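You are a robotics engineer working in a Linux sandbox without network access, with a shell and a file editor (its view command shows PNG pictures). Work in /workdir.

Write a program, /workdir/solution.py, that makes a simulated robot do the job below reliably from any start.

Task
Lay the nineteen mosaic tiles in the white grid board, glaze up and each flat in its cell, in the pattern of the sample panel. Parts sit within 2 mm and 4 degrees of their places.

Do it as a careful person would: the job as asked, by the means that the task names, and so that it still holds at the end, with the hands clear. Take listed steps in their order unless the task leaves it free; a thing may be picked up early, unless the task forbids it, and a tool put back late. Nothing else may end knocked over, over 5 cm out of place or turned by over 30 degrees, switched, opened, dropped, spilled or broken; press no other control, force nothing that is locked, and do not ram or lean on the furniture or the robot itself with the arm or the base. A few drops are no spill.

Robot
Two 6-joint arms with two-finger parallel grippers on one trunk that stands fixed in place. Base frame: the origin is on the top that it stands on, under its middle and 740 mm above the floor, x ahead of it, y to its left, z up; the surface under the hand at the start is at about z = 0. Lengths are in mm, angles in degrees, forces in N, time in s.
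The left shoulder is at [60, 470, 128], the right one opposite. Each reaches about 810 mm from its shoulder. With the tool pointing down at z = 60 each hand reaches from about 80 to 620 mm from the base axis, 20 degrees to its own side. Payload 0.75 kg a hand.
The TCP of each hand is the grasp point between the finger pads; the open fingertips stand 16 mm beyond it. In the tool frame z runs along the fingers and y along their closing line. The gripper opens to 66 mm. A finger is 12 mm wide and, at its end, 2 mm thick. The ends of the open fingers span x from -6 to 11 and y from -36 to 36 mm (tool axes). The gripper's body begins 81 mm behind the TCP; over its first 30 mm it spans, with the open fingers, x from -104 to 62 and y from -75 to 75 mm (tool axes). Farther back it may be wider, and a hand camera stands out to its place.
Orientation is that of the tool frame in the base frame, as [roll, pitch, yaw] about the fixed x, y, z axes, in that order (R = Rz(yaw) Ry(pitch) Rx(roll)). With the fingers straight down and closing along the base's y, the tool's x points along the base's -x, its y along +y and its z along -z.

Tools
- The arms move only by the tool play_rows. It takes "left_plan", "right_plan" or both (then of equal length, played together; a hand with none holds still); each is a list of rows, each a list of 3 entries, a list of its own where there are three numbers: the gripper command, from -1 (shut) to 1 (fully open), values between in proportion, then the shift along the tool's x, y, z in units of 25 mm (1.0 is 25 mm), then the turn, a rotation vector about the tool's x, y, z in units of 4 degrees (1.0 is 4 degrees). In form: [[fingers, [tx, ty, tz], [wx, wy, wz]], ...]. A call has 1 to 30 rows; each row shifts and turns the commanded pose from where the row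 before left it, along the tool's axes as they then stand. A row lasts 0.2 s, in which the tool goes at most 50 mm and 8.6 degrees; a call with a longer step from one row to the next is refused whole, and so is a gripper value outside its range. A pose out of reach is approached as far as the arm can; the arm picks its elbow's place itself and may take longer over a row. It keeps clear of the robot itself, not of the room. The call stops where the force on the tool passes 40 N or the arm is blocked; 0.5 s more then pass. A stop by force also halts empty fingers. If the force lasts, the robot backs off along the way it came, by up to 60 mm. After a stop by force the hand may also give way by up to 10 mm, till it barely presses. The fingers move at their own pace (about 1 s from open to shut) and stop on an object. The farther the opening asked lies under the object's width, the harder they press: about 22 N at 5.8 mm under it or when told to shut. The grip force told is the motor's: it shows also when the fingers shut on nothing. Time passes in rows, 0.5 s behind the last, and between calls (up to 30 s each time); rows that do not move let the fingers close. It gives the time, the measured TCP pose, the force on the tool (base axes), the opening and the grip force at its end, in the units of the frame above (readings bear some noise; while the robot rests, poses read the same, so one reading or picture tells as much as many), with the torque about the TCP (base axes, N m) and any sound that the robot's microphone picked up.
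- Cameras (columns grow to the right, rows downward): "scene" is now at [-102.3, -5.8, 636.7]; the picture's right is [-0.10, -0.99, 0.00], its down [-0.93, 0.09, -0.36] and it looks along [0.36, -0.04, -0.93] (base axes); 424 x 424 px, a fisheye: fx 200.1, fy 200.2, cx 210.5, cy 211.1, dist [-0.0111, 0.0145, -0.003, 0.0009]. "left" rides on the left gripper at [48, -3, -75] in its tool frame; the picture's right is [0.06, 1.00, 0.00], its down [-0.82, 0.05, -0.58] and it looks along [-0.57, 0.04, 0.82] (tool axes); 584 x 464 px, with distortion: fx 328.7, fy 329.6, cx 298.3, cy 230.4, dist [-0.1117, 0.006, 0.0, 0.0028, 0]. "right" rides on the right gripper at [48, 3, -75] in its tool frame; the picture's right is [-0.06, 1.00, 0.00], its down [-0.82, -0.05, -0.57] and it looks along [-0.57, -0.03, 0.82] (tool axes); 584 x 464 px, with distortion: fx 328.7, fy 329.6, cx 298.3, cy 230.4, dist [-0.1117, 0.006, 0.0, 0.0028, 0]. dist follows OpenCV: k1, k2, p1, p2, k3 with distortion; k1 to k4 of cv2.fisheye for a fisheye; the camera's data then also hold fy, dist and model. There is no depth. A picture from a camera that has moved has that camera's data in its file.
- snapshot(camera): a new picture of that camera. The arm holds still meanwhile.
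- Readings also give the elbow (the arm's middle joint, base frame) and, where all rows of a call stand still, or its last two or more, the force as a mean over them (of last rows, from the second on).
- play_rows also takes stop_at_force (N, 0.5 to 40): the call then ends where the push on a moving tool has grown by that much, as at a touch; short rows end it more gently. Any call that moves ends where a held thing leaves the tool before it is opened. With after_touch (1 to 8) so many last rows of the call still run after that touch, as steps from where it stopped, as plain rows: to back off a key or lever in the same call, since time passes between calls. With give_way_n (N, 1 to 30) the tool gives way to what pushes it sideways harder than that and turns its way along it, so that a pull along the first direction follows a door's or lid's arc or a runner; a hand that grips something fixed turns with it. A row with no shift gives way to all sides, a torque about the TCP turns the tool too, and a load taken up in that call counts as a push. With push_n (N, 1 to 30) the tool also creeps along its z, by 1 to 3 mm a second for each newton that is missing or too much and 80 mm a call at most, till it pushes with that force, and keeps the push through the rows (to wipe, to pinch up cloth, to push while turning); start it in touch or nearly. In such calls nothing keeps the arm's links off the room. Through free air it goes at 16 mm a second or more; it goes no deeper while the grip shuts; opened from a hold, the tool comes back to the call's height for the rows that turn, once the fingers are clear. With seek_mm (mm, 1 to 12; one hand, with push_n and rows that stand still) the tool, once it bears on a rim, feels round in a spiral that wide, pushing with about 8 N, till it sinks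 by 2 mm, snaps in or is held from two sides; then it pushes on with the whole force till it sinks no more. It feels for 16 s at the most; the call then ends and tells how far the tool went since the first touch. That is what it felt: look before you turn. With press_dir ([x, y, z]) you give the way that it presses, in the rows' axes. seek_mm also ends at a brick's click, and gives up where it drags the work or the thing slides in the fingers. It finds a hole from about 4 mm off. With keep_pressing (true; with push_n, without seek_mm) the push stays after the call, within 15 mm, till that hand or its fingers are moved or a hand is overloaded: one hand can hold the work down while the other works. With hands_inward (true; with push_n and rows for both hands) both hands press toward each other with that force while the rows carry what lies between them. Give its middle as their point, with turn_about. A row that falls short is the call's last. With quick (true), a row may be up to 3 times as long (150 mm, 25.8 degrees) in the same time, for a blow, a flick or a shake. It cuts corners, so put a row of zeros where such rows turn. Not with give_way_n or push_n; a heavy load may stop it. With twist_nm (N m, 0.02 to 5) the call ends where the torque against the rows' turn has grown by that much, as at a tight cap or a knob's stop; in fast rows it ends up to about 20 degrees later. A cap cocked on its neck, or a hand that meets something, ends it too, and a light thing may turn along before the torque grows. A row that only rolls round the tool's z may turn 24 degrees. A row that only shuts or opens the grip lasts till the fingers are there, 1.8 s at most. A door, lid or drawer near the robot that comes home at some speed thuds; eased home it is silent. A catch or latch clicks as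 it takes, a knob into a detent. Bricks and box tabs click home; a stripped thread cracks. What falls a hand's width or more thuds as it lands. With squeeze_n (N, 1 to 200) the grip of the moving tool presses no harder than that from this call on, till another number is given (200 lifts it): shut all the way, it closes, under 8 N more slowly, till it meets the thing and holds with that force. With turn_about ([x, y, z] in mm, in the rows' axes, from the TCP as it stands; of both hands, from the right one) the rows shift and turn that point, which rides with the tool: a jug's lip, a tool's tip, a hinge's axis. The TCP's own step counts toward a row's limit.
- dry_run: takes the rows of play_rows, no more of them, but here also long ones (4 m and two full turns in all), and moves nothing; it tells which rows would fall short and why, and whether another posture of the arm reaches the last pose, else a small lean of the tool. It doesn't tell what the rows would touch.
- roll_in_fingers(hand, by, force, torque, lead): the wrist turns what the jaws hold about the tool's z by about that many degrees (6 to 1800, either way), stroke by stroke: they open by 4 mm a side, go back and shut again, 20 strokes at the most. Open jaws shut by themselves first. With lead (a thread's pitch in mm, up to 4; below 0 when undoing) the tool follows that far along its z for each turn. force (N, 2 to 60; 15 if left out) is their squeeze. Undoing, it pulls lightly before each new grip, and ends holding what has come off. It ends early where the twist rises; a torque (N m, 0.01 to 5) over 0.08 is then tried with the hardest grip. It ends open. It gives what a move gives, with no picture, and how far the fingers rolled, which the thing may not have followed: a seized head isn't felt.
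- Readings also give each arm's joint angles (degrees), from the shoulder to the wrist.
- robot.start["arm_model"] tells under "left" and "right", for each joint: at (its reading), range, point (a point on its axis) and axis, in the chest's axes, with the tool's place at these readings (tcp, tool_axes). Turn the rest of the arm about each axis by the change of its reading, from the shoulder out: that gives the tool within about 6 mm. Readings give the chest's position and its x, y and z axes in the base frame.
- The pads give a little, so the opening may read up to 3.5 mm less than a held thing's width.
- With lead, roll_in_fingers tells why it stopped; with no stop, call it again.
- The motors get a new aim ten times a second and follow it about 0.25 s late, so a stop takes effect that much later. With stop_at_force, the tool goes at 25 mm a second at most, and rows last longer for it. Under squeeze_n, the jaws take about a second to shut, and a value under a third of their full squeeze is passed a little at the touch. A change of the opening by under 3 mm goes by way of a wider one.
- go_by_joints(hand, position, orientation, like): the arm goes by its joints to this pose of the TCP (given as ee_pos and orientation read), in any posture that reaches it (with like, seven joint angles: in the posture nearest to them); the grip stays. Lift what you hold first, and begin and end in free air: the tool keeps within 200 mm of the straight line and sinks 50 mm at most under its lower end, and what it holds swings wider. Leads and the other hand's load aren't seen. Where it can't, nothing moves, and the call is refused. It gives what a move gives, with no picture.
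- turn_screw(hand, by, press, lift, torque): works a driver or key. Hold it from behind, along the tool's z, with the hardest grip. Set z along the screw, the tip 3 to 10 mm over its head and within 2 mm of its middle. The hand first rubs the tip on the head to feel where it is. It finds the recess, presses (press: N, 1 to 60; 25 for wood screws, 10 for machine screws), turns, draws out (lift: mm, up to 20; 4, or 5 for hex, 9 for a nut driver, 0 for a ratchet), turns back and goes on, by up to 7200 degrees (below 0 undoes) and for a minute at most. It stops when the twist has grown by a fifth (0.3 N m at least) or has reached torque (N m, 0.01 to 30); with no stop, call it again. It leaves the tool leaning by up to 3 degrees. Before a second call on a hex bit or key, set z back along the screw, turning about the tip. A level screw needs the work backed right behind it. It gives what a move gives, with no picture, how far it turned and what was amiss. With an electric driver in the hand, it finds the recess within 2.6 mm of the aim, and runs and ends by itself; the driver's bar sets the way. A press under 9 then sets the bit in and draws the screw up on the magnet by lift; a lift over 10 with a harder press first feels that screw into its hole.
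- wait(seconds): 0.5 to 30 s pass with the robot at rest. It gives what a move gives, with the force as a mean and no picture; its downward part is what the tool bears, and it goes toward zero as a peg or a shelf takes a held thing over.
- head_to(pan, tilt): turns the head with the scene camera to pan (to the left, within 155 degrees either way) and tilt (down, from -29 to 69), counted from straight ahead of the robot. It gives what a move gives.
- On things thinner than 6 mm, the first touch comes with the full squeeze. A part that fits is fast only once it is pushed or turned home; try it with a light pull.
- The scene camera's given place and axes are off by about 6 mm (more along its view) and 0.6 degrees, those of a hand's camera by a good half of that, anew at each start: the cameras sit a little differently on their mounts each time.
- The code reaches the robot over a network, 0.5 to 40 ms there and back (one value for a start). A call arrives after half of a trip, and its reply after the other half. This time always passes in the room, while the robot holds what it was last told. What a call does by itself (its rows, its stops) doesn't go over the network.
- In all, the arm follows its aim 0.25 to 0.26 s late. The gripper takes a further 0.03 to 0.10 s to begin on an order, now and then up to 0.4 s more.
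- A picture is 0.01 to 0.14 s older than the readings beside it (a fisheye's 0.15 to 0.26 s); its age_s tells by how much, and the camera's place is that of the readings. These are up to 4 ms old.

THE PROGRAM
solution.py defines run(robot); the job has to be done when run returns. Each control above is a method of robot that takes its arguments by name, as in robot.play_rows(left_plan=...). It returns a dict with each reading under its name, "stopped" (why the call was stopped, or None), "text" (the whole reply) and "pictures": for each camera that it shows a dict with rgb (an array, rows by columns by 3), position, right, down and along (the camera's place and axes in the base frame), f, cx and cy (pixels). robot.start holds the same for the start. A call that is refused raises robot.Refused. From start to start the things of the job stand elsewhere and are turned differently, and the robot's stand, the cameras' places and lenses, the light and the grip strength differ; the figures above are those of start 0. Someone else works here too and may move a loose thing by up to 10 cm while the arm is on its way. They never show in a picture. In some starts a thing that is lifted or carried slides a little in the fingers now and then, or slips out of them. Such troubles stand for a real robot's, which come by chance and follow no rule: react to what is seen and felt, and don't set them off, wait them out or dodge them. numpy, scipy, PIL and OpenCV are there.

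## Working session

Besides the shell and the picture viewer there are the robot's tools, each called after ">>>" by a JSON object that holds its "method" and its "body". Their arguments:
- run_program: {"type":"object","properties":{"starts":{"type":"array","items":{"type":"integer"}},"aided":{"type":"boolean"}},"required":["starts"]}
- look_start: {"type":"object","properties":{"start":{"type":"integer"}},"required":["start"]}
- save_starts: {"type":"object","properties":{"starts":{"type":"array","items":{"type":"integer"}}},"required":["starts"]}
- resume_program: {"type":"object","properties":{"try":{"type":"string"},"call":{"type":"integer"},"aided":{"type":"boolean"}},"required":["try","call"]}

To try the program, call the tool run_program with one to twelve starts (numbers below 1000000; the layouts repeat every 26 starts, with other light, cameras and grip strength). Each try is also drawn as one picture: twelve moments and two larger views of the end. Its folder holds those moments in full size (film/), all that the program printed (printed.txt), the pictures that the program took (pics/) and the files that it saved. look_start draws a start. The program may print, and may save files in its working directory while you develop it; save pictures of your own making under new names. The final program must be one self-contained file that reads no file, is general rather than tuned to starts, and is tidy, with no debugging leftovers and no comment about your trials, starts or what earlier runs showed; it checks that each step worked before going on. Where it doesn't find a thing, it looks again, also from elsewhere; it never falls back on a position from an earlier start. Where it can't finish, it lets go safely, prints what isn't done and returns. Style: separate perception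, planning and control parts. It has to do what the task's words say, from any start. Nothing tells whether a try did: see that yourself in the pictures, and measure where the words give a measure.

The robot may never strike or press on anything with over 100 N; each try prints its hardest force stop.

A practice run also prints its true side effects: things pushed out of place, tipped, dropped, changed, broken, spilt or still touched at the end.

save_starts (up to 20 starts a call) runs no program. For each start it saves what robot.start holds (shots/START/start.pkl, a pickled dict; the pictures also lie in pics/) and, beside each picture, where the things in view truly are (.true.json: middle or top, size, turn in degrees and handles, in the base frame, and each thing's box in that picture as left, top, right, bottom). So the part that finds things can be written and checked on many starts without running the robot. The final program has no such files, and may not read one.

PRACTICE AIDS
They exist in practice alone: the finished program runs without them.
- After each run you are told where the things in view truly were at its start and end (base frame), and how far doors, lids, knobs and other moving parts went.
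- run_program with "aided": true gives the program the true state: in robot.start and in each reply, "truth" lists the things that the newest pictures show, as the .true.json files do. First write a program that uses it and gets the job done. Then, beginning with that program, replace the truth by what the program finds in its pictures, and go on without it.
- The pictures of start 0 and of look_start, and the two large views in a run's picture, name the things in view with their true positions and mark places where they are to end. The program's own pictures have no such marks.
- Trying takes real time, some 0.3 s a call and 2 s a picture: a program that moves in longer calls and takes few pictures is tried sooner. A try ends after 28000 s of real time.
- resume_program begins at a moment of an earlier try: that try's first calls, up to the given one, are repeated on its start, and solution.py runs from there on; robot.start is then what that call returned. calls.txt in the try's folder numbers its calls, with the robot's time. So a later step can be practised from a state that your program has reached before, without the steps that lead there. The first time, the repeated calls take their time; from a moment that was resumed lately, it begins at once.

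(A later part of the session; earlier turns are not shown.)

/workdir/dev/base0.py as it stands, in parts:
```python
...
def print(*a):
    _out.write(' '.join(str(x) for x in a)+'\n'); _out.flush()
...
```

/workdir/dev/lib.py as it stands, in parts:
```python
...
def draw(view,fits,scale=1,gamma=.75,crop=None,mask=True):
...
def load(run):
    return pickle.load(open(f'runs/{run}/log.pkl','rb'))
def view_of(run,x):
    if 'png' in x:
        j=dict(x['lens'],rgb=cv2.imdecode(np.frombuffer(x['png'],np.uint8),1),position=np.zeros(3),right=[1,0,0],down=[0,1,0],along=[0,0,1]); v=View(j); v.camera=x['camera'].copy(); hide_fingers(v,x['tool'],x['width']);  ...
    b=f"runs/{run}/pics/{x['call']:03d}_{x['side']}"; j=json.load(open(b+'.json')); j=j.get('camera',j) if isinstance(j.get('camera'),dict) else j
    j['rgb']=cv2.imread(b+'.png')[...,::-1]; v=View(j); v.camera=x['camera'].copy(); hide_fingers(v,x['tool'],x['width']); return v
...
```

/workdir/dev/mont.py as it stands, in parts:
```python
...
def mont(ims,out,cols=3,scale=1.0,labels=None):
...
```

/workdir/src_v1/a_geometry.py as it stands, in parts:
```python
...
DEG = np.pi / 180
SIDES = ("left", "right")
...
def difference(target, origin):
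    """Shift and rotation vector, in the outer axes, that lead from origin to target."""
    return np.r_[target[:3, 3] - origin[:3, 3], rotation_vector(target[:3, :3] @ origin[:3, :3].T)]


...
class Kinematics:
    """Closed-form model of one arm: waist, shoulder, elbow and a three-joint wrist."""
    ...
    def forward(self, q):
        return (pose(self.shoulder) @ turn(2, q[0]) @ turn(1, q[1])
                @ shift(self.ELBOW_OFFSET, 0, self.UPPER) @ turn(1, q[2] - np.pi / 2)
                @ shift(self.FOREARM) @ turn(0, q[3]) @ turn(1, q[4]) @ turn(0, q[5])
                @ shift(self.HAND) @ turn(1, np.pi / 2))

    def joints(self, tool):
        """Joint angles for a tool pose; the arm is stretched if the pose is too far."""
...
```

>>> {"method": "run_program", "body": {"starts": [1,20,3,7], "aided": true}}

```text
start 1: the program ran to its end; ended at 1591 s after 1416 calls; force stops 0; side effects: none; picture: runs/011_start1/film.png
truly, at the start (base frame, mm): grid board middle [313.0, 93.0, 10.0], turned -90.0 degrees; mosaic tile middle [455.0, -371.0, 14.0], turned 79.0 degrees; mosaic tile middle [275.0, 569.0, 15.0], turned -116.0 degrees; mosaic tile middle [485.0, 435.0, 5.0], turned -10.0 degrees; mosaic tile middle [189.0, -108.0, 20.0], turned 76.0 degrees; mosaic tile middle [259.0, 410.0, 20.0], turned -121.0 degrees; mosaic tile middle [385.0, 297.0, 20.0], turned 28.0 degrees; mosaic tile middle [286.0, -407.0, 5.0], turned -95.0 degrees; mosaic tile middle [271.0, -131.0, 20.0], turned 16.0 degrees; mosaic tile middle [489.0, 350.0, 5.0], turned -114.0 degrees; mosaic tile middle [541.0, -250.0, 20.0], turned 143.0 degrees; mosaic tile middle [150.0, 336.0, 5.0], turned -47.0 degrees; mosaic tile middle [142.0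, -293.0, 5.0], turned 86.0 degrees; mosaic tile middle [561.0, -114.0, 14.0], turned -171.0 degrees; mosaic tile middle [414.0, -260.0, 20.0], turned -153.0 degrees; mosaic tile middle [181.0, 577.0, 13.0], turned 77.0 degrees
truly, at the end (base frame, mm): grid board middle [313.0, 93.0, 10.0], turned -90.0 degrees; mosaic tile middle [455.0, -371.0, 14.0], turned 79.0 degrees; mosaic tile middle [266.0, 176.0, 21.0], turned -30.0 degrees; mosaic tile middle [409.0, 148.0, 21.0], turned 150.0 degrees; mosaic tile middle [408.0, 93.0, 21.0], turned 151.0 degrees; mosaic tile middle [312.0, 148.0, 21.0], turned 90.0 degrees; mosaic tile middle [361.0, 121.0, 21.0], turned -150.0 degrees; mosaic tile middle [286.0, -407.0, 5.0], turned -95.0 degrees; mosaic tile middle [218.0, 147.0, 21.0], turned -150.0 degrees; mosaic tile middle [489.0, 350.0, 5.0], turned -114.0 degrees; mosaic tile middle [313.0, 92.0, 21.0], turned -151.0 degrees; mosaic tile middle [265.0, 121.0, 21.0], turned -90.0 degrees; mosaic tile middle [142.0, -293.0, 5.0], turned 86.0 degrees; mosaic tile middle [561.0, -114.0, 14.0], turned -171.0 degrees; mosaic tile middle [414.0, -260.0, 20.0], turned -153.0 degrees; mosaic tile middle [180.0, 578.0, 13.0], turned 76.0 degrees

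start 20: the program ran to its end; ended at 1249 s after 905 calls; force stops 0; side effects: none; picture: runs/011_start20/film.png
truly, at the start (base frame, mm): grid board middle [253.0, 114.0, 10.0], turned 175.0 degrees; mosaic tile middle [273.0, -286.0, 20.0], turned -94.0 degrees; mosaic tile middle [459.0, 379.0, 20.0], turned -17.0 degrees; mosaic tile middle [231.0, -130.0, 19.0], turned -102.0 degrees; mosaic tile middle [553.0, 525.0, 5.0], turned 6.0 degrees; mosaic tile middle [334.0, 337.0, 20.0], turned 121.0 degrees; mosaic tile middle [375.0, -285.0, 20.0], turned -8.0 degrees; mosaic tile middle [273.0, -400.0, 5.0], turned -178.0 degrees; mosaic tile middle [565.0, -218.0, 20.0], turned 176.0 degrees; mosaic tile middle [204.0, -211.0, 5.0], turned 179.0 degrees; mosaic tile middle [453.0, -345.0, 20.0], turned 177.0 degrees; mosaic tile middle [487.0, -247.0, 20.0], turned -67.0 degrees; mosaic tile middle [241.0, 474.0, 20.0], turned 122.0 degrees; mosaic tile middle [449.0, -130.0, 20.0], turned -58.0 degrees; mosaic tile middle [187.0, 312.0, 5.0], turned 92.0 degrees; mosaic tile middle [332.0, -138.0, 20.0], turned 144.0 degrees
truly, at the end (base frame, mm): grid board middle [253.0, 114.0, 10.0], turned 175.0 degrees; mosaic tile middle [363.0, 104.0, 21.0], turned -126.0 degrees; mosaic tile middle [542.0, 384.0, 5.0], turned -89.0 degrees; mosaic tile middle [207.0, 214.0, 21.0], turned 55.0 degrees; mosaic tile middle [174.0, 170.0, 21.0], turned 115.0 degrees; mosaic tile middle [230.0, 165.0, 21.0], turned 175.0 degrees; mosaic tile middle [285.0, 159.0, 21.0], turned -126.0 degrees; mosaic tile middle [166.0, 74.0, 21.0], turned 55.0 degrees; mosaic tile middle [189.0, 24.0, 21.0], turned -5.0 degrees; mosaic tile middle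 [276.0, 64.0, 21.0], turned -125.0 degrees; mosaic tile middle [253.0, 114.0, 21.0], turned -125.0 degrees; mosaic tile middle [307.0, 109.0, 21.0], turned -125.0 degrees; mosaic tile middle [204.0, -211.0, 5.0], turned 179.0 degrees; mosaic tile middle [331.0, 59.0, 21.0], turned -125.0 degrees; mosaic tile middle [221.0, 69.0, 21.0], turned -5.0 degrees; mosaic tile middle [198.0, 119.0, 21.0], turned -5.0 degrees

start 3: the program ran to its end; ended at 1404 s after 1067 calls; force stops 0; side effects: none; picture: runs/011_start3/film.png
truly, at the start (base frame, mm): grid board middle [303.0, 81.0, 10.0], turned 91.0 degrees; mosaic tile middle [186.0, -360.0, 19.0], turned -130.0 degrees; mosaic tile middle [491.0, 329.0, 5.0], turned -157.0 degrees; mosaic tile middle [325.0, -139.0, 20.0], turned -97.0 degrees; mosaic tile middle [272.0, 304.0, 20.0], turned -175.0 degrees; mosaic tile middle [286.0, -221.0, 20.0], turned 133.0 degrees; mosaic tile middle [397.0, -396.0, 5.0], turned 57.0 degrees; mosaic tile middle [205.0, 426.0, 20.0], turned 27.0 degrees; mosaic tile middle [506.0, -341.0, 20.0], turned 177.0 degrees; mosaic tile middle [152.0, -149.0, 5.0], turned 27.0 degrees; mosaic tile middle [276.0, -308.0, 20.0], turned 91.0 degrees; mosaic tile middle [445.0, -252.0, 20.0], turned 121.0 degrees; mosaic tile middle [284.0, -413.0, 5.0], turned 82.0 degrees; mosaic tile middle [403.0, 292.0, 20.0], turned -111.0 degrees; mosaic tile middle [372.0, 414.0, 20.0], turned 86.0 degrees; mosaic tile middle [495.0, -151.0, 20.0], turned 105.0 degrees
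truly, at the end (base frame, mm): grid board middle [303.0, 81.0, 10.0], turned 91.0 degrees; mosaic tile middle [176.0, -357.0, 15.0], turned -121.0 degrees; mosaic tile middle [254.0, 164.0, 21.0], turned -89.0 degrees; mosaic tile middle [398.0, 138.0, 21.0], turned -149.0 degrees; mosaic tile middle [398.0, 83.0, 21.0], turned 151.0 degrees; mosaic tile middle [350.0, 110.0, 21.0], turned 91.0 degrees; mosaic tile middle [302.0, 137.0, 21.0], turned 30.0 degrees; mosaic tile middle [207.0, 80.0, 21.0], turned -150.0 degrees; mosaic tile middle [399.0, 28.0, 21.0], turned -149.0 degrees; mosaic tile middle [303.0, 26.0, 21.0], turned -29.0 degrees; mosaic tile middle [303.0, 81.0, 21.0], turned -30.0 degrees; mosaic tile middle [351.0, 54.0, 21.0], turned -150.0 degrees; mosaic tile middle [207.0, 25.0, 21.0], turned 91.0 degrees; mosaic tile middle [351.0, -1.0, 21.0], turned -89.0 degrees; mosaic tile middle [255.0, 53.0, 21.0], turned 89.0 degrees; mosaic tile middle [254.0, 109.0, 21.0], turned -149.0 degrees

start 7: the program ran to its end; ended at 1021 s after 794 calls; force stops 7, the hardest at 62 N; side effects: ms tile1 is still touched; picture: runs/011_start7/film.png
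truly, at the start (base frame, mm): grid board middle [337.0, 96.0, 10.0], turned -92.0 degrees; mosaic tile middle [283.0, -313.0, 20.0], turned -100.0 degrees; mosaic tile middle [193.0, 507.0, 5.0], turned 45.0 degrees; mosaic tile middle [593.0, 320.0, 5.0], turned -172.0 degrees; mosaic tile middle [356.0, -113.0, 20.0], turned -53.0 degrees; mosaic tile middle [362.0, 524.0, 20.0], turned 13.0 degrees; mosaic tile middle [208.0, 331.0, 5.0], turned 114.0 degrees; mosaic tile middle [411.0, -234.0, 20.0], turned -117.0 degrees; mosaic tile middle [214.0, -136.0, 14.0], turned 126.0 degrees; mosaic tile middle [323.0, 377.0, 20.0], turned 121.0 degrees; mosaic tile middle [584.0, -170.0, 20.0], turned -17.0 degrees; mosaic tile middle [545.0, 442.0, 5.0], turned -179.0 degrees; mosaic tile middle [264.0, -406.0, 5.0], turned -59.0 degrees; mosaic tile middle [414.0, -328.0, 20.0], turned 58.0 degrees; mosaic tile middle [541.0, -266.0, 20.0], turned -124.0 degrees; mosaic tile middle [277.0, 562.0, 16.0], turned 90.0 degrees
truly, at the end (base frame, mm): grid board middle [337.0, 96.0, 10.0], turned -92.0 degrees; mosaic tile middle [283.0, -313.0, 20.0], turned -100.0 degrees; mosaic tile middle [257.0, 488.0, 252.0], turned 98.0 degrees; mosaic tile middle [435.0, 148.0, 21.0], turned -91.0 degrees; mosaic tile middle [388.0, 178.0, 21.0], turned 148.0 degrees; mosaic tile middle [339.0, 151.0, 21.0], turned 88.0 degrees; mosaic tile middle [208.0, 331.0, 5.0], turned 114.0 degrees; mosaic tile middle [241.0, 99.0, 21.0], turned -93.0 degrees; mosaic tile middle [244.0, 155.0, 21.0], turned -152.0 degrees; mosaic tile middle [290.0, 126.0, 21.0], turned -152.0 degrees; mosaic tile middle [337.0, 97.0, 21.0], turned -32.0 degrees; mosaic tile middle [386.0,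 122.0, 21.0], turned -32.0 degrees; mosaic tile middle [264.0, -406.0, 5.0], turned -59.0 degrees; mosaic tile middle [414.0, -328.0, 20.0], turned 58.0 degrees; mosaic tile middle [541.0, -266.0, 20.0], turned -124.0 degrees; mosaic tile middle [277.0, 563.0, 16.0], turned 90.0 degrees
```

```bash
cd /workdir && grep -E "^\[[0-9]+\] (MOVE|OFFSET|RELEASE|SEATING|SETBACK|TEXT|END|REFUSED|CRASH)|nudged" runs/011_start20/out.txt | cut -c1-150
```

```text
[56] MOVE 0 left green [465.8 372.7  20.4] tilt 0 pitch 0 cell 16 cost -0.5
[66] OFFSET 0 [ 0. -0.]
[75] RELEASE [ 0.1 -0.5  0.4 -0.2 -0.6 -0. ]
[80] SEATING 16 green [0.1 0.8 0. ] [ 0.  -0.   0.4] true [207.0, 215.0, 21.0] tilt 0
[80] MOVE 1 left blue [438.2 578.2   6.5] tilt 0 pitch 0 cell 12 cost 0.6
[88] OFFSET 1.2 [ 0.4 -1.1]
[94] RELEASE [-0.6  0.2  0.  -0.1  0.   0. ]
[99] SEATING 12 blue [-0.2  1.4  2.8] [-4.8 -0.9 -0.4] true [207.0, 215.0, 21.0] tilt 0
[103]   nudged [-0.3  4.  -0. ] [-0.6  2.2 -3.4]
[107] SEATING 12 blue [-0.4 -1.4  4.2] [ 1.6 -0.9 -0.1] true [207.0, 215.0, 21.0] tilt 0
[111]   nudged [-1.6 -3.6 -0. ] [-0.9 -3.3 -4.7]
[115] SEATING 12 blue [-2.8 -0.3  2.5] [-2.8  0.2 -0.3] true [207.0, 215.0, 21.0] tilt 0
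[119]   nudged [-5.3 -0.1 -0. ] [-4.3  0.  -3.3]
[123] SEATING 12 blue [-0.   1.4  2.8] [-3.8 -0.5 -0.3] true [207.0, 215.0, 21.0] tilt 0
[123] SETBACK a tile doesn't lie flat in its cell
[123] MOVE 1 left blue [264.9 211.6  29.1] tilt 18 pitch 0 cell 12 cost 0.5
[131] OFFSET 1.7 [-1.7 -0.2]
[145] RELEASE [-0.6  0.2 -0.4 -0.1 -0.5 -0. ]
[150] SEATING 12 blue [ 0.6 -0.4 -0. ] [ 0.  -0.  -0.2] true [207.0, 214.0, 21.0] tilt 0
[150] MOVE 2 left green [189.3 313.6   8.3] tilt 0 pitch 0 cell 7 cost 1.4
[159] OFFSET 2.2 [-0.5  2.1]
[196] RELEASE [-0.7 -0.  -0.2 -0.1 -1.3 -0. ]
[201] SEATING 7 green [ 0.1 -0.1  0.1] [ 0.   0.  -0.5] true [207.0, 214.0, 21.0] tilt 0
[201] MOVE 3 left blue [ 233.  -128.3   19.8] tilt 31 pitch 10 cell 17 cost 2.6
[203] MOVE 3 left blue [543.6 379.2  11.8] tilt 1 pitch 20 cell 17 cost 3.0
[215] SETBACK the fingers don't get down beside a tile
[216] MOVE 3 left blue [ 234.3 -129.8   17.7] tilt 23 pitch 20 cell 17 cost 3.8
[229] OFFSET 2.8 [2.6 0.9]
[269] RELEASE [-0.6  0.7  0.2 -1.9 -1.2 -0.2]
[274] SEATING 17 blue [-0.5 -0.3  0.1] [ 0.  0. -0.] true [174.0, 170.0, 21.0] tilt 0
[274] MOVE 4 left white [556.4 519.3  16.3] tilt 0 pitch 0 cell 13 cost -0.3
[284] OFFSET 3.6 [-2.7  2.4]
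[312] RELEASE [-0.8  0.2 -0.3 -0.5  0.3  0.1]
[317] SEATING 13 white [-0.5 -0.2  0. ] [-0.   0.   0.4] true [230.0, 165.0, 21.0] tilt 0
[317] MOVE 5 left white [339.2 334.   28.5] tilt 1 pitch 0 cell 8 cost -0.2
[328] OFFSET 0 [-0.  0.]
[360] RELEASE [-0.5  0.1 -0.3  0.5 -1.   0.2]
[365] SEATING 8 white [-0.   0.1  0. ] [-0.   0.  -0.3] true [285.0, 159.0, 21.0] tilt 0
[365] MOVE 6 right blue [ 455.1 -127.5   21.4] tilt 1 pitch 0 cell None cost 7.8
[384] RELEASE [ 0.1 -0.3  0.2 -0.1 -0.2  0.3]
[388] MOVE 6 left blue [368.6  -7.   24.7] tilt 1 pitch 0 cell 3 cost 0.4
[404] OFFSET 1.2 [1.2 0.3]
[418] RELEASE [ 0.1  0.8 -0.3 -0.6  1.2  0.1]
[423] SEATING 3 blue [-0.8  0.5 -0. ] [-0.  -0.  -0.1] true [285.0, 159.0, 21.0] tilt 0
[423] MOVE 7 right green [ 336.1 -135.5   21.4] tilt 0 pitch -10 cell 18 cost 1.5
[434] OFFSET 1.7 [1.6 0.5]
[443] RELEASE [ 0.5 -0.2  0.2  0.3  0.6  0. ]
[451] SEATING 18 green [ 0.3  0.5 -0. ] [ 0.   0.  -0.2] true [174.0, 170.0, 21.0] tilt 0
[451] MOVE 8 left white [246.5 470.8  21.9] tilt 13 pitch 0 cell 14 cost -0.2
[459] OFFSET 2.2 [ 2.2 -0. ]
[488] RELEASE [-0.6  0.2  1.  -0.  -0.3  0. ]
[493] SEATING 14 white [-0.2 -0.1 -0. ] [-0.  -0.   0.4] true [198.0, 119.0, 21.0] tilt 0
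[493] MOVE 9 right orange [ 572.4 -217.4   21.7] tilt 0 pitch 20 cell 9 cost 3.3
[505] OFFSET 2.8 [-1.6 -2.3]
[521] RELEASE [ 0.5 -0.2  0.7  0.2 -0.2  0.1]
[529] SEATING 9 orange [-0.1 -0.1  0. ] [-0.   0.   0.5] true [253.0, 114.0, 21.0] tilt 0
[529] MOVE 10 left white [337.2 597.1  15.8] tilt 0 pitch 0 cell 4 cost 0.1
[538] OFFSET 3.6 [0.4 3.6]
[556] RELEASE [ 0.8 -0.   1.1  0.9  1.5 -0. ]
[561] SEATING 4 white [0.2 2.9 2.9] [ 0.3  1.3 -0.1] true [308.0, 106.0, 24.0] tilt 6
[567]   nudged [ 0.9  5.4 -0. ] [ 3.2  4.4 -1.8]
[571] SEATING 4 white [0.9 0.  0. ] [-0.   0.  -0.1] true [307.0, 109.0, 21.0] tilt 0
[571] MOVE 11 right green [ 277.7 -284.4   21.9] tilt 0 pitch 20 cell 0 cost 4.0
[581] OFFSET 0 [-0.  0.]
[602] RELEASE [ 0.5 -0.5 -0.5  0.7 -0.3  0.3]
[610] SEATING 0 green [-0.9  0.2  0. ] [0.  0.  0.1] true [363.0, 104.0, 21.0] tilt 0
[610] MOVE 12 right blue [ 380.8 -283.8   23.4] tilt 0 pitch 0 cell 15 cost 0.7
[621] OFFSET 1.2 [ 1.2 -0.2]
[644] RELEASE [-0.7 -0.  -0.2 -1.6 -0.6  0.1]
[652] SEATING 15 blue [-0.6 -2.   3.7] [1.4 1.  0. ] true [166.0, 75.0, 21.0] tilt 0
[656]   nudged [-1.7 -4.2 -0. ] [-0.8 -5.8 -4.4]
[660] SEATING 15 blue [ 1.  -0.2  2.6] [-0.3  1.1 -0.7] true [166.0, 74.0, 21.0] tilt 0
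[664]   nudged [ 3.4 -0.9 -0. ] [ 3.1 -1.2 -3.4]
[668] SEATING 15 blue [-0.   0.3  0. ] [ 0.  -0.  -0.2] true [166.0, 74.0, 21.0] tilt 0
[668] MOVE 13 right white [ 491.1 -246.5   25.7] tilt 0 pitch 0 cell 10 cost 1.3
[680] OFFSET 1.7 [ 1.4 -1. ]
[693] RELEASE [-0.   0.  -0.2  0.3  0.3 -0.2]
[698] SEATING 10 white [0.1 0.1 0.1] [-0.1  0.  -0.2] true [221.0, 69.0, 21.0] tilt 0
[698] MOVE 14 left white [218.7 554.5  20. ] tilt 46 pitch 20 cell 5 cost 4.5
[703] MOVE 14 left white [217.9 559.4   9.1] tilt 1 pitch 10 cell 5 cost 1.1
[711] OFFSET 2.2 [ 1.2 -1.8]
[729] RELEASE [ 0.2  0.6 -0.5 -0.2  0.3  0.1]
[734] SEATING 5 white [ 0.1 -0.3  0.1] [-0.   0.   0.3] true [276.0, 64.0, 21.0] tilt 0
[734] MOVE 15 right blue [ 459.  -345.    24.8] tilt 0 pitch -10 cell 1 cost 2.2
[748] OFFSET 2.8 [-2.2  1.8]
[755] RELEASE [-0.2 -0.4 -0.1 -0.2  0.1  0.2]
[760] SEATING 1 blue [-2.7  1.3  3. ] [-1.7  2.6  0.1] true [333.0, 57.0, 24.0] tilt 6
[765]   nudged [-4.7  2.9 -0. ] [-4.7  4.2 -0.8]
[769] SEATING 1 blue [-0.3  2.3  2. ] [-4.5  1.3  0.5] true [331.0, 58.0, 21.0] tilt 0
[774]   nudged [-0.2  4.8 -0. ] [-0.8  5.7 -1.3]
[778] SEATING 1 blue [-0.2  0.7  0.1] [-0. -0.  0.] true [331.0, 59.0, 21.0] tilt 0
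[778] MOVE 16 right green [ 279.  -400.9   10.7] tilt 0 pitch 0 cell 11 cost 1.4
[788] OFFSET 3.6 [-3.6  0.2]
[797] RELEASE [-0.3 -0.   0.2 -0.6  0.1 -0.2]
[802] SEATING 11 green [ 0.4 -0.2 -0. ] [0.  0.  1.3] true [189.0, 24.0, 21.0] tilt 0
[802] MOVE 17 left blue [548.2 380.9   9.7] tilt 0 pitch 10 cell 6 cost 17.0
[816] SETBACK the fingers don't get down beside a tile
[817] MOVE 17 left blue [548.1 381.   10.2] tilt 1 pitch 10 cell 6 cost 26.9
[830] SETBACK the fingers don't get down beside a tile
[831] MOVE 17 left blue [548.2 380.9   9.8] tilt 1 pitch 10 cell 6 cost 37.0
[842] SETBACK the fingers don't get down beside a tile
[843] MOVE 17 left blue [548.  381.2  10.4] tilt 1 pitch 10 cell 6 cost 46.8
[854] SETBACK the fingers don't get down beside a tile
[855] MOVE 17 left blue [548.1 381.   10.2] tilt 1 pitch 10 cell 6 cost 56.9
[866] SETBACK the fingers don't get down beside a tile
[867] MOVE 17 left blue [547.9 381.   10.4] tilt 1 pitch 10 cell 6 cost 66.9
[878] SETBACK the fingers don't get down beside a tile
[879] MOVE 17 left blue [548.2 381.2  10. ] tilt 1 pitch 10 cell 6 cost 76.9
[890] SETBACK the fingers don't get down beside a tile
[891] MOVE 17 left blue [548.7 381.   10.3] tilt 1 pitch 10 cell 6 cost 86.9
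[902] SETBACK the fingers don't get down beside a tile
[905] END 17 1314 s real 108 s cpu
```

```bash
cd /workdir && for s in 1 3 7; do echo == $s; grep -E "^\[[0-9]+\] (SETBACK|TEXT|END|REFUSED|CRASH)" runs/011_start$s/out.txt | cut -c1-220; done
```

```text
== 1
[117] SETBACK a tile doesn't lie flat in its cell
[171] SETBACK a tile doesn't lie flat in its cell
[232] SETBACK a tile doesn't lie flat in its cell
[417] SETBACK a tile doesn't come to rest over its place
[463] SETBACK a tile doesn't come to rest over its place
[500] SETBACK a tile doesn't come to rest over its place
[508] SETBACK a tile couldn't be brought to its place
[572] SETBACK a tile doesn't come to rest over its place
[618] SETBACK a tile doesn't come to rest over its place
[667] SETBACK a tile doesn't come to rest over its place
[676] SETBACK a tile couldn't be brought to its place
[735] SETBACK a tile doesn't come to rest over its place
[858] SETBACK a tile doesn't lie flat in its cell
[902] SETBACK a tile doesn't come to rest over its place
[936] SETBACK a tile doesn't come to rest over its place
[983] SETBACK a tile doesn't come to rest over its place
[991] SETBACK a tile couldn't be brought to its place
[1081] SETBACK the fingers don't get down beside a tile
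[1249] SETBACK a tile doesn't lie flat in its cell
[1311] SETBACK a tile doesn't come to rest over its place
[1354] SETBACK a tile doesn't come to rest over its place
[1407] SETBACK a tile doesn't come to rest over its place
[1414] SETBACK a tile couldn't be brought to its place
[1416] END 10 1660 s real 122 s cpu
== 3
[69] SETBACK a tile is no longer where it was
[79] SETBACK a tile can't be made out from close by
[83] SETBACK a tile is no longer where it was
[164] SETBACK a tile doesn't lie flat in its cell
[227] SETBACK a tile doesn't come to rest over its place
[294] SETBACK the fingers don't get down beside a tile
[372] SETBACK a tile doesn't come to rest over its place
[571] SETBACK a tile doesn't come to rest over its place
[615] SETBACK the fingers don't get down beside a tile
[877] TEXT left hand out of reach, approached as far as the arm can: row 4 (row 4: the arm would meet the robot's body; short by 10.0 mm and 0.0 degrees) | left joints allow a turn about the tool's z of: [0.0, -110.0]
[881] TEXT left hand out of reach, approached as far as the arm can: row 1 (row 1: the arm would meet the robot's body; short by 3.0 mm and 0.0 degrees) | left joints allow a turn about the tool's z of: [0.0, -100.0]
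[885] SETBACK the fingers don't get down beside a tile
[899] SETBACK the fingers don't get down beside a tile
[910] SETBACK the left arm fell short of its aim
[1065] SETBACK a tile doesn't lie flat in its cell
[1067] END 17 1464 s real 123 s cpu
== 7
[83] TEXT left joints allow a turn about the tool's z of: [290.0, -50.0] | stopped in row 7 (left hand): the held thing left the tool; the commanded pose is now the measured one
[85] SETBACK the left arm was stopped: stopped in row 7 (left hand): the held thing left the tool; the commanded pose is now the measured one
[158] TEXT left joints allow a turn about the tool's z of: [190.0, -150.0] | stopped in row 12 (left hand): the held thing left the tool; the commanded pose is now the measured one
[160] SETBACK the left arm was stopped: stopped in row 12 (left hand): the held thing left the tool; the commanded pose is now the measured one
[160] SETBACK a tile slipped out of the fingers
[396] SETBACK a tile doesn't come to rest over its place
[442] SETBACK a tile doesn't come to rest over its place
[484] TEXT left joints allow a turn about the tool's z of: [160.0, -180.0] | stopped in row 7 (left hand): the held thing left the tool; the commanded pose is now the measured one
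[486] SETBACK the left arm was stopped: stopped in row 7 (left hand): the held thing left the tool; the commanded pose is now the measured one
[554] SETBACK a tile doesn't come to rest over its place
[663] SETBACK a tile doesn't come to rest over its place
[761] SETBACK the place for a tile is out of reach
[762] SETBACK the place for a tile is out of reach
[763] SETBACK the place for a tile is out of reach
[765] TEXT left joints allow a turn about the tool's z of: [170.0, -170.0] | stops so far: 1, the hardest at 54 N | stopped in row 6 (left hand): the force on the tool passed its limit at 54 N (the readings are from afte
[767] SETBACK the left arm was stopped: stopped in row 6 (left hand): the force on the tool passed its limit at 54 N (the readings are from after the stop); the commanded pose is now the measured one
[769] TEXT left joints allow a turn about the tool's z of: [170.0, -170.0] | stops so far: 2, the hardest at 54 N | stopped in row 7 (left hand): the force on the tool passed its limit at 48 N (the readings are from afte
[771] SETBACK the left arm was stopped: stopped in row 7 (left hand): the force on the tool passed its limit at 48 N (the readings are from after the stop); the commanded pose is now the measured one
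[773] TEXT left joints allow a turn about the tool's z of: [170.0, -170.0] | stops so far: 3, the hardest at 62 N | stopped in row 6 (left hand): the force on the tool passed its limit at 62 N (the readings are from afte
[775] SETBACK the left arm was stopped: stopped in row 6 (left hand): the force on the tool passed its limit at 62 N (the readings are from after the stop); the commanded pose is now the measured one
[777] TEXT left joints allow a turn about the tool's z of: [170.0, -170.0] | stops so far: 4, the hardest at 62 N | stopped in row 6 (left hand): the force on the tool passed its limit at 47 N (the readings are from afte
[779] SETBACK the left arm was stopped: stopped in row 6 (left hand): the force on the tool passed its limit at 47 N (the readings are from after the stop); the commanded pose is now the measured one
[781] TEXT left joints allow a turn about the tool's z of: [170.0, -170.0] | stops so far: 5, the hardest at 62 N | stopped in row 6 (left hand): the force on the tool passed its limit at 54 N (the readings are from afte
[783] SETBACK the left arm was stopped: stopped in row 6 (left hand): the force on the tool passed its limit at 54 N (the readings are from after the stop); the commanded pose is now the measured one
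[785] TEXT left joints allow a turn about the tool's z of: [170.0, -170.0] | stops so far: 6, the hardest at 62 N | stopped in row 7 (left hand): the force on the tool passed its limit at 58 N (the readings are from afte
[787] SETBACK the left arm was stopped: stopped in row 7 (left hand): the force on the tool passed its limit at 58 N (the readings are from after the stop); the commanded pose is now the measured one
[790] TEXT left joints allow a turn about the tool's z of: [170.0, -170.0] | stops so far: 7, the hardest at 62 N | stopped in row 6 (left hand): the force on the tool passed its limit at 47 N (the readings are from afte
[792] SETBACK the left arm was stopped: stopped in row 6 (left hand): the force on the tool passed its limit at 47 N (the readings are from after the stop); the commanded pose is now the measured one
[794] END 10 1127 s real 106 s cpu
```

```bash
cd /workdir && awk -F'[][]' '$2>=370 && $2<=417' runs/011_start1/out.txt | grep -v "board fit\|  tile " | cut -c1-150; echo; awk -F'[][]' '$2>=803 && $2<=817' runs/011_start20/out.txt | grep -v "board fit" | cut -c1-150
```

```text
[372]   held fit 0.98 31
[372]   held tips [-0.  -0.1 -5.7] pitch -1.5 roll -1.0 yaw -0.2 w 50.0
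[372]   board [314.1  95.7  15.3] 90.32 0.35
[372]   lay 0 [-2.  -0.3 33.1 -1.   0.7  0.5]
[377]   settled 4 0.86 [-0.4 -0.1 -0.3  0.   0.6  0. ]
[378]   held kept 0.74 [0.1 0.  0.1]
[378]   held tips [-0.  -0.1 -5.7] pitch -1.5 roll -1.0 yaw -0.2 w 50.0
[378]   board [313.7  95.4  15.5] 90.19 0.28
[378]   lay 1 [-1.2 -0.3  0.3  0.1 -0.6  0. ]
[381]   settled 3 0.8 [ 0.3 -0.1 -0.2 -0.1  0.5  0. ]
[382]   held kept 0.79 [0.1 0.  0.1]
[382]   held tips [-0.  -0.1 -5.7] pitch -1.5 roll -1.0 yaw -0.2 w 50.0
[382]   board [313.8  95.5  15.3] 90.27 0.22
[382]   lay 2 [-2.3 -0.7  0.5  0.2 -0.5 -0.2]
[388]   settled 6 0.7 [ 0.   0.3  0.3  0.   0.8 -0. ]
[389]   held kept 0.76 [0.1 0.  0.1]
[389]   held tips [-0.  -0.1 -5.7] pitch -1.5 roll -1.0 yaw -0.2 w 50.0
[389]   board [314.   95.5  15.3] 90.24 0.22
[389]   lay 3 [-2.1 -0.9 -0.4  0.1 -0.7 -0. ]
[391]   settled 2 0.96 [-0.1 -0.4  0.6 -0.3  1.  -0.2]
[392]   held kept 0.75 [0.1 0.  0.1]
[392]   held tips [-0.  -0.1 -5.7] pitch -1.5 roll -1.0 yaw -0.2 w 50.0
[392]   board [313.8  95.2  15.3] 90.19 0.29
[392]   lay 4 [-1.4  0.1 -0.5  0.3 -0.9  0.2]
[396]   settled 4 0.93 [-0.3  0.3  0.4  0.1  1.1 -0.1]
[397]   held kept 0.68 [0.1 0.  0.1]
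[397]   held tips [-0.  -0.1 -5.7] pitch -1.5 roll -1.0 yaw -0.2 w 50.0
[397]   board [314.   95.3  15.1] 90.2 0.23
[397]   lay 5 [-1.6 -1.1 -0.3  0.  -1.   0. ]
[403]   settled 6 2.17 [ 0.7 -0.6  0.  -0.3  1.1  0.1]
[404]   held kept 0.76 [0.1 0.  0.1]
[404]   held tips [-0.  -0.1 -5.7] pitch -1.5 roll -1.0 yaw -0.2 w 50.0
[404]   board [313.8  95.7  15.4] 90.16 0.28
[404]   lay 6 [-2.3 -0.3 -0.6  0.3 -1.1 -0.1]
[410]   settled 6 2.98 [ 0.3 -1.3  0.6 -0.6  1.5  0.1]
[411]   held kept 0.74 [0.1 0.  0.1]
[411]   held tips [-0.  -0.1 -5.7] pitch -1.5 roll -1.0 yaw -0.2 w 50.0
[411]   board [314.1  95.5  15.5] 90.32 0.16
[411]   lay 7 [-2.4  0.3 -0.8  0.8 -1.4 -0.3]
[417]   settled 6 1.46 [ 0.4 -0.2 -0.7 -0.3  1.9 -0. ]
[417] SETBACK a tile doesn't come to rest over its place
[417] OFFSET 1.2 [1.2 0.3]

[807]   tile blue [548.7 380.1  10. ] 0 d 170 err [ 8.7 -3.9 -0.3] true tilt 0
[807]   aim 15.2 15.2 [0.1 0.1 0.1 0.8 0.8 0.1] 4
[809]   near [-0.5  0.6 11.9] 1.1 [548.1 381.   10.2]
[816]   settled 6 4.14 [-1.2 -2.  -2.9  0.7  0.8 -0.5]
[816] SETBACK the fingers don't get down beside a tile
[817] MOVE 17 left blue [548.1 381.   10.2] tilt 1 pitch 10 cell 6 cost 26.9
```

```bash
cd /workdir && cat > dev/t19.py <<'E'
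exec(open('dev/lib.py').read())
run=sys.argv[1]; a,b=int(sys.argv[2]),int(sys.argv[3]); L=load(run)
K={'left':Kinematics((60,470,128)),'right':Kinematics((60,-470,128))}
ev=sorted([(m['call'],0,m) for m in L['moves']]+[(x['call'],1,x) for x in L['looks']],key=lambda e:e[:2]); last=None
for c,k,m in ev:
    if a<=c<=b:
        if k==0:
            print(c,m['tag'][:3],'want',(m['wanted']-m['start'])/DEG,'got',(m['q']-m['start'])/DEG if m['tag']=='settle' else (m['q']-m['wanted'])/DEG,'aim-q',(m['aim']-m['q'])/DEG); last=m['q']
        else:
            q=K[m['side']].joints(m['reading']); print(c,'LOOK q',q/DEG,'drift',None if last is None else (q-last)/DEG)
E
python3 dev/t19.py 011_start1 370 398; sed -n 372,392p runs/011_start1/calls.txt | cut -c1-140
```

```text
371 fol want [-38.13  10.1  -16.26  -2.05   9.77 162.98] got [-0.1  -0.18  0.33  0.25 -0.26 -0.36] aim-q [ 0.3  -0.51 -0.92 -0.43  0.35  0.24]
372 LOOK q [-43.74  27.24  80.63   0.64  73.37 137.79] drift [-0.17 -0.03 -0.01 -0.02  0.18 -0.15]
373 fol want [-0.35  2.4   2.06  1.26 -4.29 -0.25] got [-0.1  -0.31  0.55  0.15 -0.46 -0.21] aim-q [-0.1  -0.36 -0.16 -0.02 -0.11 -0.21]
374 set want [ 0.    0.35  0.    0.   -0.41  0.  ] got [ 0.    0.18 -0.   -0.02 -0.74 -0.01] aim-q [-0.   -0.49 -0.1  -0.   -0.24 -0.26]
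375 set want [0.   0.18 0.   0.12 0.34 0.  ] got [-0.02  0.    0.05  0.25  0.43 -0.01] aim-q [ 0.02 -0.42 -0.15 -0.    0.06 -0.26]
376 set want [ 0.    0.15  0.    0.   -0.16  0.  ] got [0.01 0.07 0.07 0.01 0.   0.  ] aim-q [-0.01 -0.45 -0.17 -0.07 -0.62 -0.27]
377 set want [ 0.    0.    0.    0.   -0.23  0.  ] got [ 0.   -0.   -0.   -0.01 -0.28  0.  ] aim-q [-0.   -1.62 -0.1  -0.05 -0.47 -0.27]
378 LOOK q [-44.43  29.5   83.46   2.28  68.08 137.16] drift [-0.23 -0.08  0.12  0.01  0.05 -0.16]
379 set want [ 0.    0.    0.    0.29 -0.18  0.  ] got [ 0.21  0.13 -0.21  0.06 -0.22  0.11] aim-q [-0.21 -1.75  0.11  0.3  -0.46 -0.38]
380 set want [ 0.    0.    0.   -0.27  0.3   0.21] got [-0.1  -0.02  0.03 -0.06  0.49 -0.16] aim-q [ 0.1  -1.6  -0.14 -0.36 -0.08  0.25]
381 set want [ 0.    0.    0.    0.   -0.23  0.17] got [-0.01 -0.01  0.01 -0.   -0.15  0.19] aim-q [ 0.01 -1.61 -0.11 -0.06 -0.6   0.01]
382 LOOK q [-44.52  29.48  83.52   2.23  68.18 137.21] drift [-0.19 -0.13  0.23 -0.05 -0.02 -0.09]
383 set want [ 0.    0.    0.    0.6  -0.33 -0.4 ] got [ 0.15  0.09 -0.1   0.63 -0.63 -0.71] aim-q [-0.15 -1.7  -0.01  0.1  -0.25 -0.04]
384 set want [ 0.    0.    0.   -0.38  0.41  0.59] got [ 0.01 -0.    0.02 -0.22  0.19  0.4 ] aim-q [-0.01 -1.61 -0.13 -0.41  0.3   0.28]
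385 set want [ 0.    0.    0.   -0.18  0.19  0.21] got [ 0.02  0.02 -0.01 -0.07  0.06  0.05] aim-q [-0.02 -1.63 -0.1  -0.41  0.29  0.32]
386 set want [ 0.    0.    0.   -0.15  0.13  0.19] got [-0.   -0.1   0.17 -0.21  0.13  0.49] aim-q [ 0.   -1.51 -0.28 -0.29  0.21 -0.07]
387 set want [ 0.    0.    0.    0.   -0.22 -0.31] got [ 0.01  0.07 -0.1  -0.02 -0.24 -0.29] aim-q [-0.01 -1.68 -0.01 -0.11 -0.34 -0.24]
388 set want [0.   0.   0.   0.   0.14 0.  ] got [ 0.   -0.03  0.11  0.   -0.08 -0.  ] aim-q [-0.   -1.59 -0.22 -0.13  0.44 -0.06]
389 LOOK q [-44.55  29.45  83.77   2.33  67.67 137.01] drift [-0.21 -0.06  0.14 -0.01  0.06 -0.13]
390 set want [ 0.    0.    0.    0.61 -0.23 -0.25] got [ 0.17  0.05 -0.07  0.54 -0.35 -0.13] aim-q [-0.17 -1.67 -0.04  0.15 -0.19 -0.34]
391 set want [ 0.    0.    0.   -0.33  0.19  0.21] got [-0.03  0.04 -0.05 -0.14  0.3  -0.06] aim-q [ 0.03 -1.65 -0.06 -0.5   0.22  0.35]
392 LOOK q [-44.59  29.44  83.78   2.69  67.67 136.68] drift [-0.19 -0.1   0.13 -0.03  0.05 -0.13]
393 set want [ 0.    0.    0.    0.27 -0.29  0.  ] got [ 0.19  0.08 -0.13  0.19 -0.05  0.18] aim-q [-0.19 -1.7   0.02  0.15 -0.52 -0.19]
394 set want [ 0.    0.    0.   -0.38  0.    0.32] got [-0.02  0.01 -0.05 -0.52  0.11  0.7 ] aim-q [ 0.02 -1.62 -0.06 -0.23 -0.18 -0.19]
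395 set want [ 0.    0.    0.    0.19 -0.13 -0.47] got [-0.02 -0.04  0.06  0.22 -0.07 -0.61] aim-q [ 0.02 -1.57 -0.17  0.1  -0.43 -0.15]
396 set want [ 0.    0.    0.    0.   -0.13  0.  ] got [ 0.01 -0.03  0.04 -0.01 -0.3   0.  ] aim-q [-0.01 -1.59 -0.15 -0.09 -0.23 -0.09]
397 LOOK q [-44.61  29.42  83.82   2.49  67.42 136.9 ] drift [-0.18 -0.04  0.11 -0.07  0.06 -0.06]
398 set want [ 0.    0.    0.    0.57  0.   -0.15] got [ 0.11  0.01 -0.06  0.69 -0.09 -0.27] aim-q [-0.11 -1.63 -0.05 -0.    0.06 -0.12]
372 552.5 s snapshot
373 554.4 s play_rows
374 555.2 s play_rows
375 555.9 s play_rows
376 556.7 s play_rows
377 557.4 s play_rows
378 557.4 s snapshot
379 558.3 s play_rows
380 559.1 s play_rows
381 559.8 s play_rows
382 559.9 s snapshot
383 560.8 s play_rows
384 561.5 s play_rows
385 562.2 s play_rows
386 563.0 s play_rows
387 563.7 s play_rows
388 564.5 s play_rows
389 564.5 s snapshot
390 565.4 s play_rows
391 566.2 s play_rows
392 566.2 s snapshot
```

```bash
cd /workdir && cat > dev/t20.py <<'E'
exec(open('dev/lib.py').read())
K={'left':Kinematics((60,470,128)),'right':Kinematics((60,-470,128))}
for run in sys.argv[1:]:
  L=load(run); M={m['call']:m for m in L['moves']}
  for side in SIDES:
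    rows=[]
    for x in L['looks']:
        m=M.get(x['call']-1)
        if m and x['side']==side==m['side']:
            T=K[side].forward(m['q']); rows.append((T,difference(x['reading'],T),m['tag']=='settle'))
    A=np.concatenate([np.c_[np.eye(3),T[:3,:3]] for T,d,s in rows]); 
    for sl,sc in ((slice(0,3),1),(slice(3,6),57.3)):
        b=np.concatenate([d[sl] for T,d,s in rows])*sc
        p=np.linalg.lstsq(A,b,rcond=None)[0]; r=(b-A@p).reshape(-1,3); S=np.array([s for T,d,s in rows])
        print(run,side,len(rows),'base',p[:3],'tool',p[3:],'raw',b.std().round(2),'res follow',r[~S].std(0),'settle',r[S].std(0) if S.any() else '')
E
python3 dev/t20.py 011_start1 011_start20 011_start3
```

```text
011_start1 left 259 base [-0.81 -0.33 -0.26] tool [-0.95  0.42 -0.25] raw 0.66 res follow [0.16 0.16 0.17] settle [0.16 0.16 0.17]
011_start1 left 259 base [0.02 0.03 0.02] tool [ 0.02 -0.07  0.07] raw 0.06 res follow [0.03 0.03 0.03] settle [0.03 0.03 0.03]
011_start1 right 28 base [ 0.16  0.01 -0.18] tool [0.24 0.14 0.02] raw 0.22 res follow [0.13 0.14 0.14] settle [0.05 0.13 0.27]
011_start1 right 28 base [0.03 0.02 0.  ] tool [0.02 0.01 0.03] raw 0.04 res follow [0.03 0.02 0.03] settle [0.02 0.02 0.03]
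011_start20 left 135 base [ 0.03  1.04 -0.37] tool [ 0.03 -0.99 -0.24] raw 0.7 res follow [0.17 0.12 0.16] settle [0.14 0.15 0.15]
011_start20 left 135 base [-0.04 -0.04  0.05] tool [-0.06 -0.01  0.04] raw 0.05 res follow [0.03 0.03 0.03] settle [0.04 0.03 0.03]
011_start20 right 63 base [-0.08 -0.25 -0.25] tool [ 0.02  0.24 -0.54] raw 0.31 res follow [0.14 0.14 0.15] settle [0.18 0.08 0.16]
011_start20 right 63 base [-0.04 -0.05  0.09] tool [-0.06  0.08  0.08] raw 0.07 res follow [0.03 0.03 0.03] settle [0.03 0.03 0.04]
011_start3 left 145 base [ 0.45  0.76 -0.2 ] tool [ 0.38 -0.33 -0.46] raw 0.38 res follow [0.15 0.15 0.16] settle [0.15 0.18 0.13]
011_start3 left 145 base [ 0.05 -0.06 -0.05] tool [ 0.04  0.11 -0.09] raw 0.08 res follow [0.03 0.03 0.03] settle [0.03 0.03 0.03]
011_start3 right 79 base [-0.09 -0.05 -0.14] tool [-0.02  0.12 -0.24] raw 0.19 res follow [0.13 0.14 0.17] settle [0.13 0.16 0.16]
011_start3 right 79 base [ 0.05 -0.06 -0.08] tool [ 0.09  0.02 -0.08] raw 0.07 res follow [0.03 0.03 0.03] settle [0.02 0.03 0.02]
```

```bash
cd /workdir && rm -f v/a.png && cat > dev/show.py <<'E'
exec(open('dev/lib.py').read())
# show.py scale cols run:call ...
sc=float(sys.argv[1]); cols=int(sys.argv[2]); ims=[]; labs=[]; C={}
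for a in sys.argv[3:]:
    if ':' in a: run,a=a.split(':')
    if run not in C: C[run]=load(run)
    x=min(C[run]['looks'],key=lambda x:abs(x['call']-int(a))); ims.append(draw(view_of(run,x),[],1,mask=False)); labs.append(f"{run[4:]}:{x['call']}")
mont(ims,'v/a.png',cols,sc,labs)
E
grep -E "MOVE|SETBACK|near|aim" runs/011_start3/out.txt | awk -F'[][]' '($2>=55 && $2<=84) || ($2>=280 && $2<=294)|| ($2>=600 && $2<=615)|| ($2>=870 && $2<=910)' | cut -c1-140;  grep -E "MOVE|SETBACK|near|aim" runs/011_start1/out.txt | awk -F'[][]' '($2>=1065 && $2<=1081)' | cut -c1-140; python3 dev/show.py 0.8 3 011_start20:807 809 011_start3:69 79 287 608 878 892 011_start1:1074
```

```text
[64] MOVE 0 left white [300.4 -29.3  23. ] tilt 0 pitch 0 cell 14 cost 0.1
[69] SETBACK a tile is no longer where it was
[75] MOVE 0 left green [400.9 288.4  22.3] tilt 0 pitch 0 cell 18 cost -0.7
[77]   aim 0.0 0.0 [0.  0.1 0.1 0.2 0.6 0.7] 3
[79] SETBACK a tile can't be made out from close by
[80] MOVE 0 left green [402.4 291.3  23.7] tilt 1 pitch 10 cell 18 cost 1.8
[83] SETBACK a tile is no longer where it was
[83] MOVE 0 left green [362.1 338.4  24.5] tilt 1 pitch 0 cell 18 cost -0.8
[283] MOVE 3 left green [ 152.  -147.6    6.7] tilt 0 pitch 20 cell 16 cost 5.3
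[285]   aim 4.4 4.4 [0.7 0.1 0.1 0.1 0.1 0.5] 2
[287]   near [-0.7 -3.6 20.6] 0.2 [ 151.8 -148.3    9.2]
[294] SETBACK the fingers don't get down beside a tile
[602] MOVE 7 left white [201.9 426.2  30.3] tilt 1 pitch 10 cell 10 cost 1.0
[604]   aim 1.2 1.2 [0.1 0.1 0.8 0.5 0.  0.1] 1
[606]   near [-4.5  4.3  7.3] 0.4 [202.3 426.1  25. ]
[608]   near [ 2.5  0.5 12.9] 0.3 [202.2 425.6  25.2]
[615] SETBACK the fingers don't get down beside a tile
[872] MOVE 14 left white [202.2 425.6  25.2] tilt 0 pitch 20 cell 4 cost 7.5
[876]   aim 5.1 5.1 [0.1 0.2 0.8 0.4 0.1 0.1] 0
[878]   near [-0.8 -1.2 19.1] 0.2 [202.5 428.1  25.4]
[885] SETBACK the fingers don't get down beside a tile
[886] MOVE 14 left white [202.5 428.1  25.4] tilt 0 pitch 10 cell 4 cost 13.0
[888]   aim 9.2 9.2 [0.1 0.1 0.8 0.4 0.  0.1] 1
[890]   near [-3.1 -4.3 20.8] 0.3 [202.4 425.8  25. ]
[892]   near [-0.4 -2.3 22. ] 0.2 [202.4 425.9  25.1]
[899] SETBACK the fingers don't get down beside a tile
[900] MOVE 14 left white [202.4 425.9  25.1] tilt 0 pitch 20 cell 4 cost 19.5
[902]   aim 13.1 13.1 [0.1 0.1 0.8 0.4 0.  0.1] 0
[904]   near [ 0.1 -1.1 21.1] 0.2 [202.7 428.   25.7]
[910] SETBACK the left arm fell short of its aim
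[1069] MOVE 7 left white [480.4 358.5  28.1] tilt 21 pitch 10 cell 10 cost 0.8
[1072]   aim 3.6 3.6 [0.1 0.1 0.8 0.6 0.2 0.1] 3
[1074]   near [ 1.   1.1 17.2] 0.5 [486.2 354.4  10.7]
[1081] SETBACK the fingers don't get down beside a tile
```

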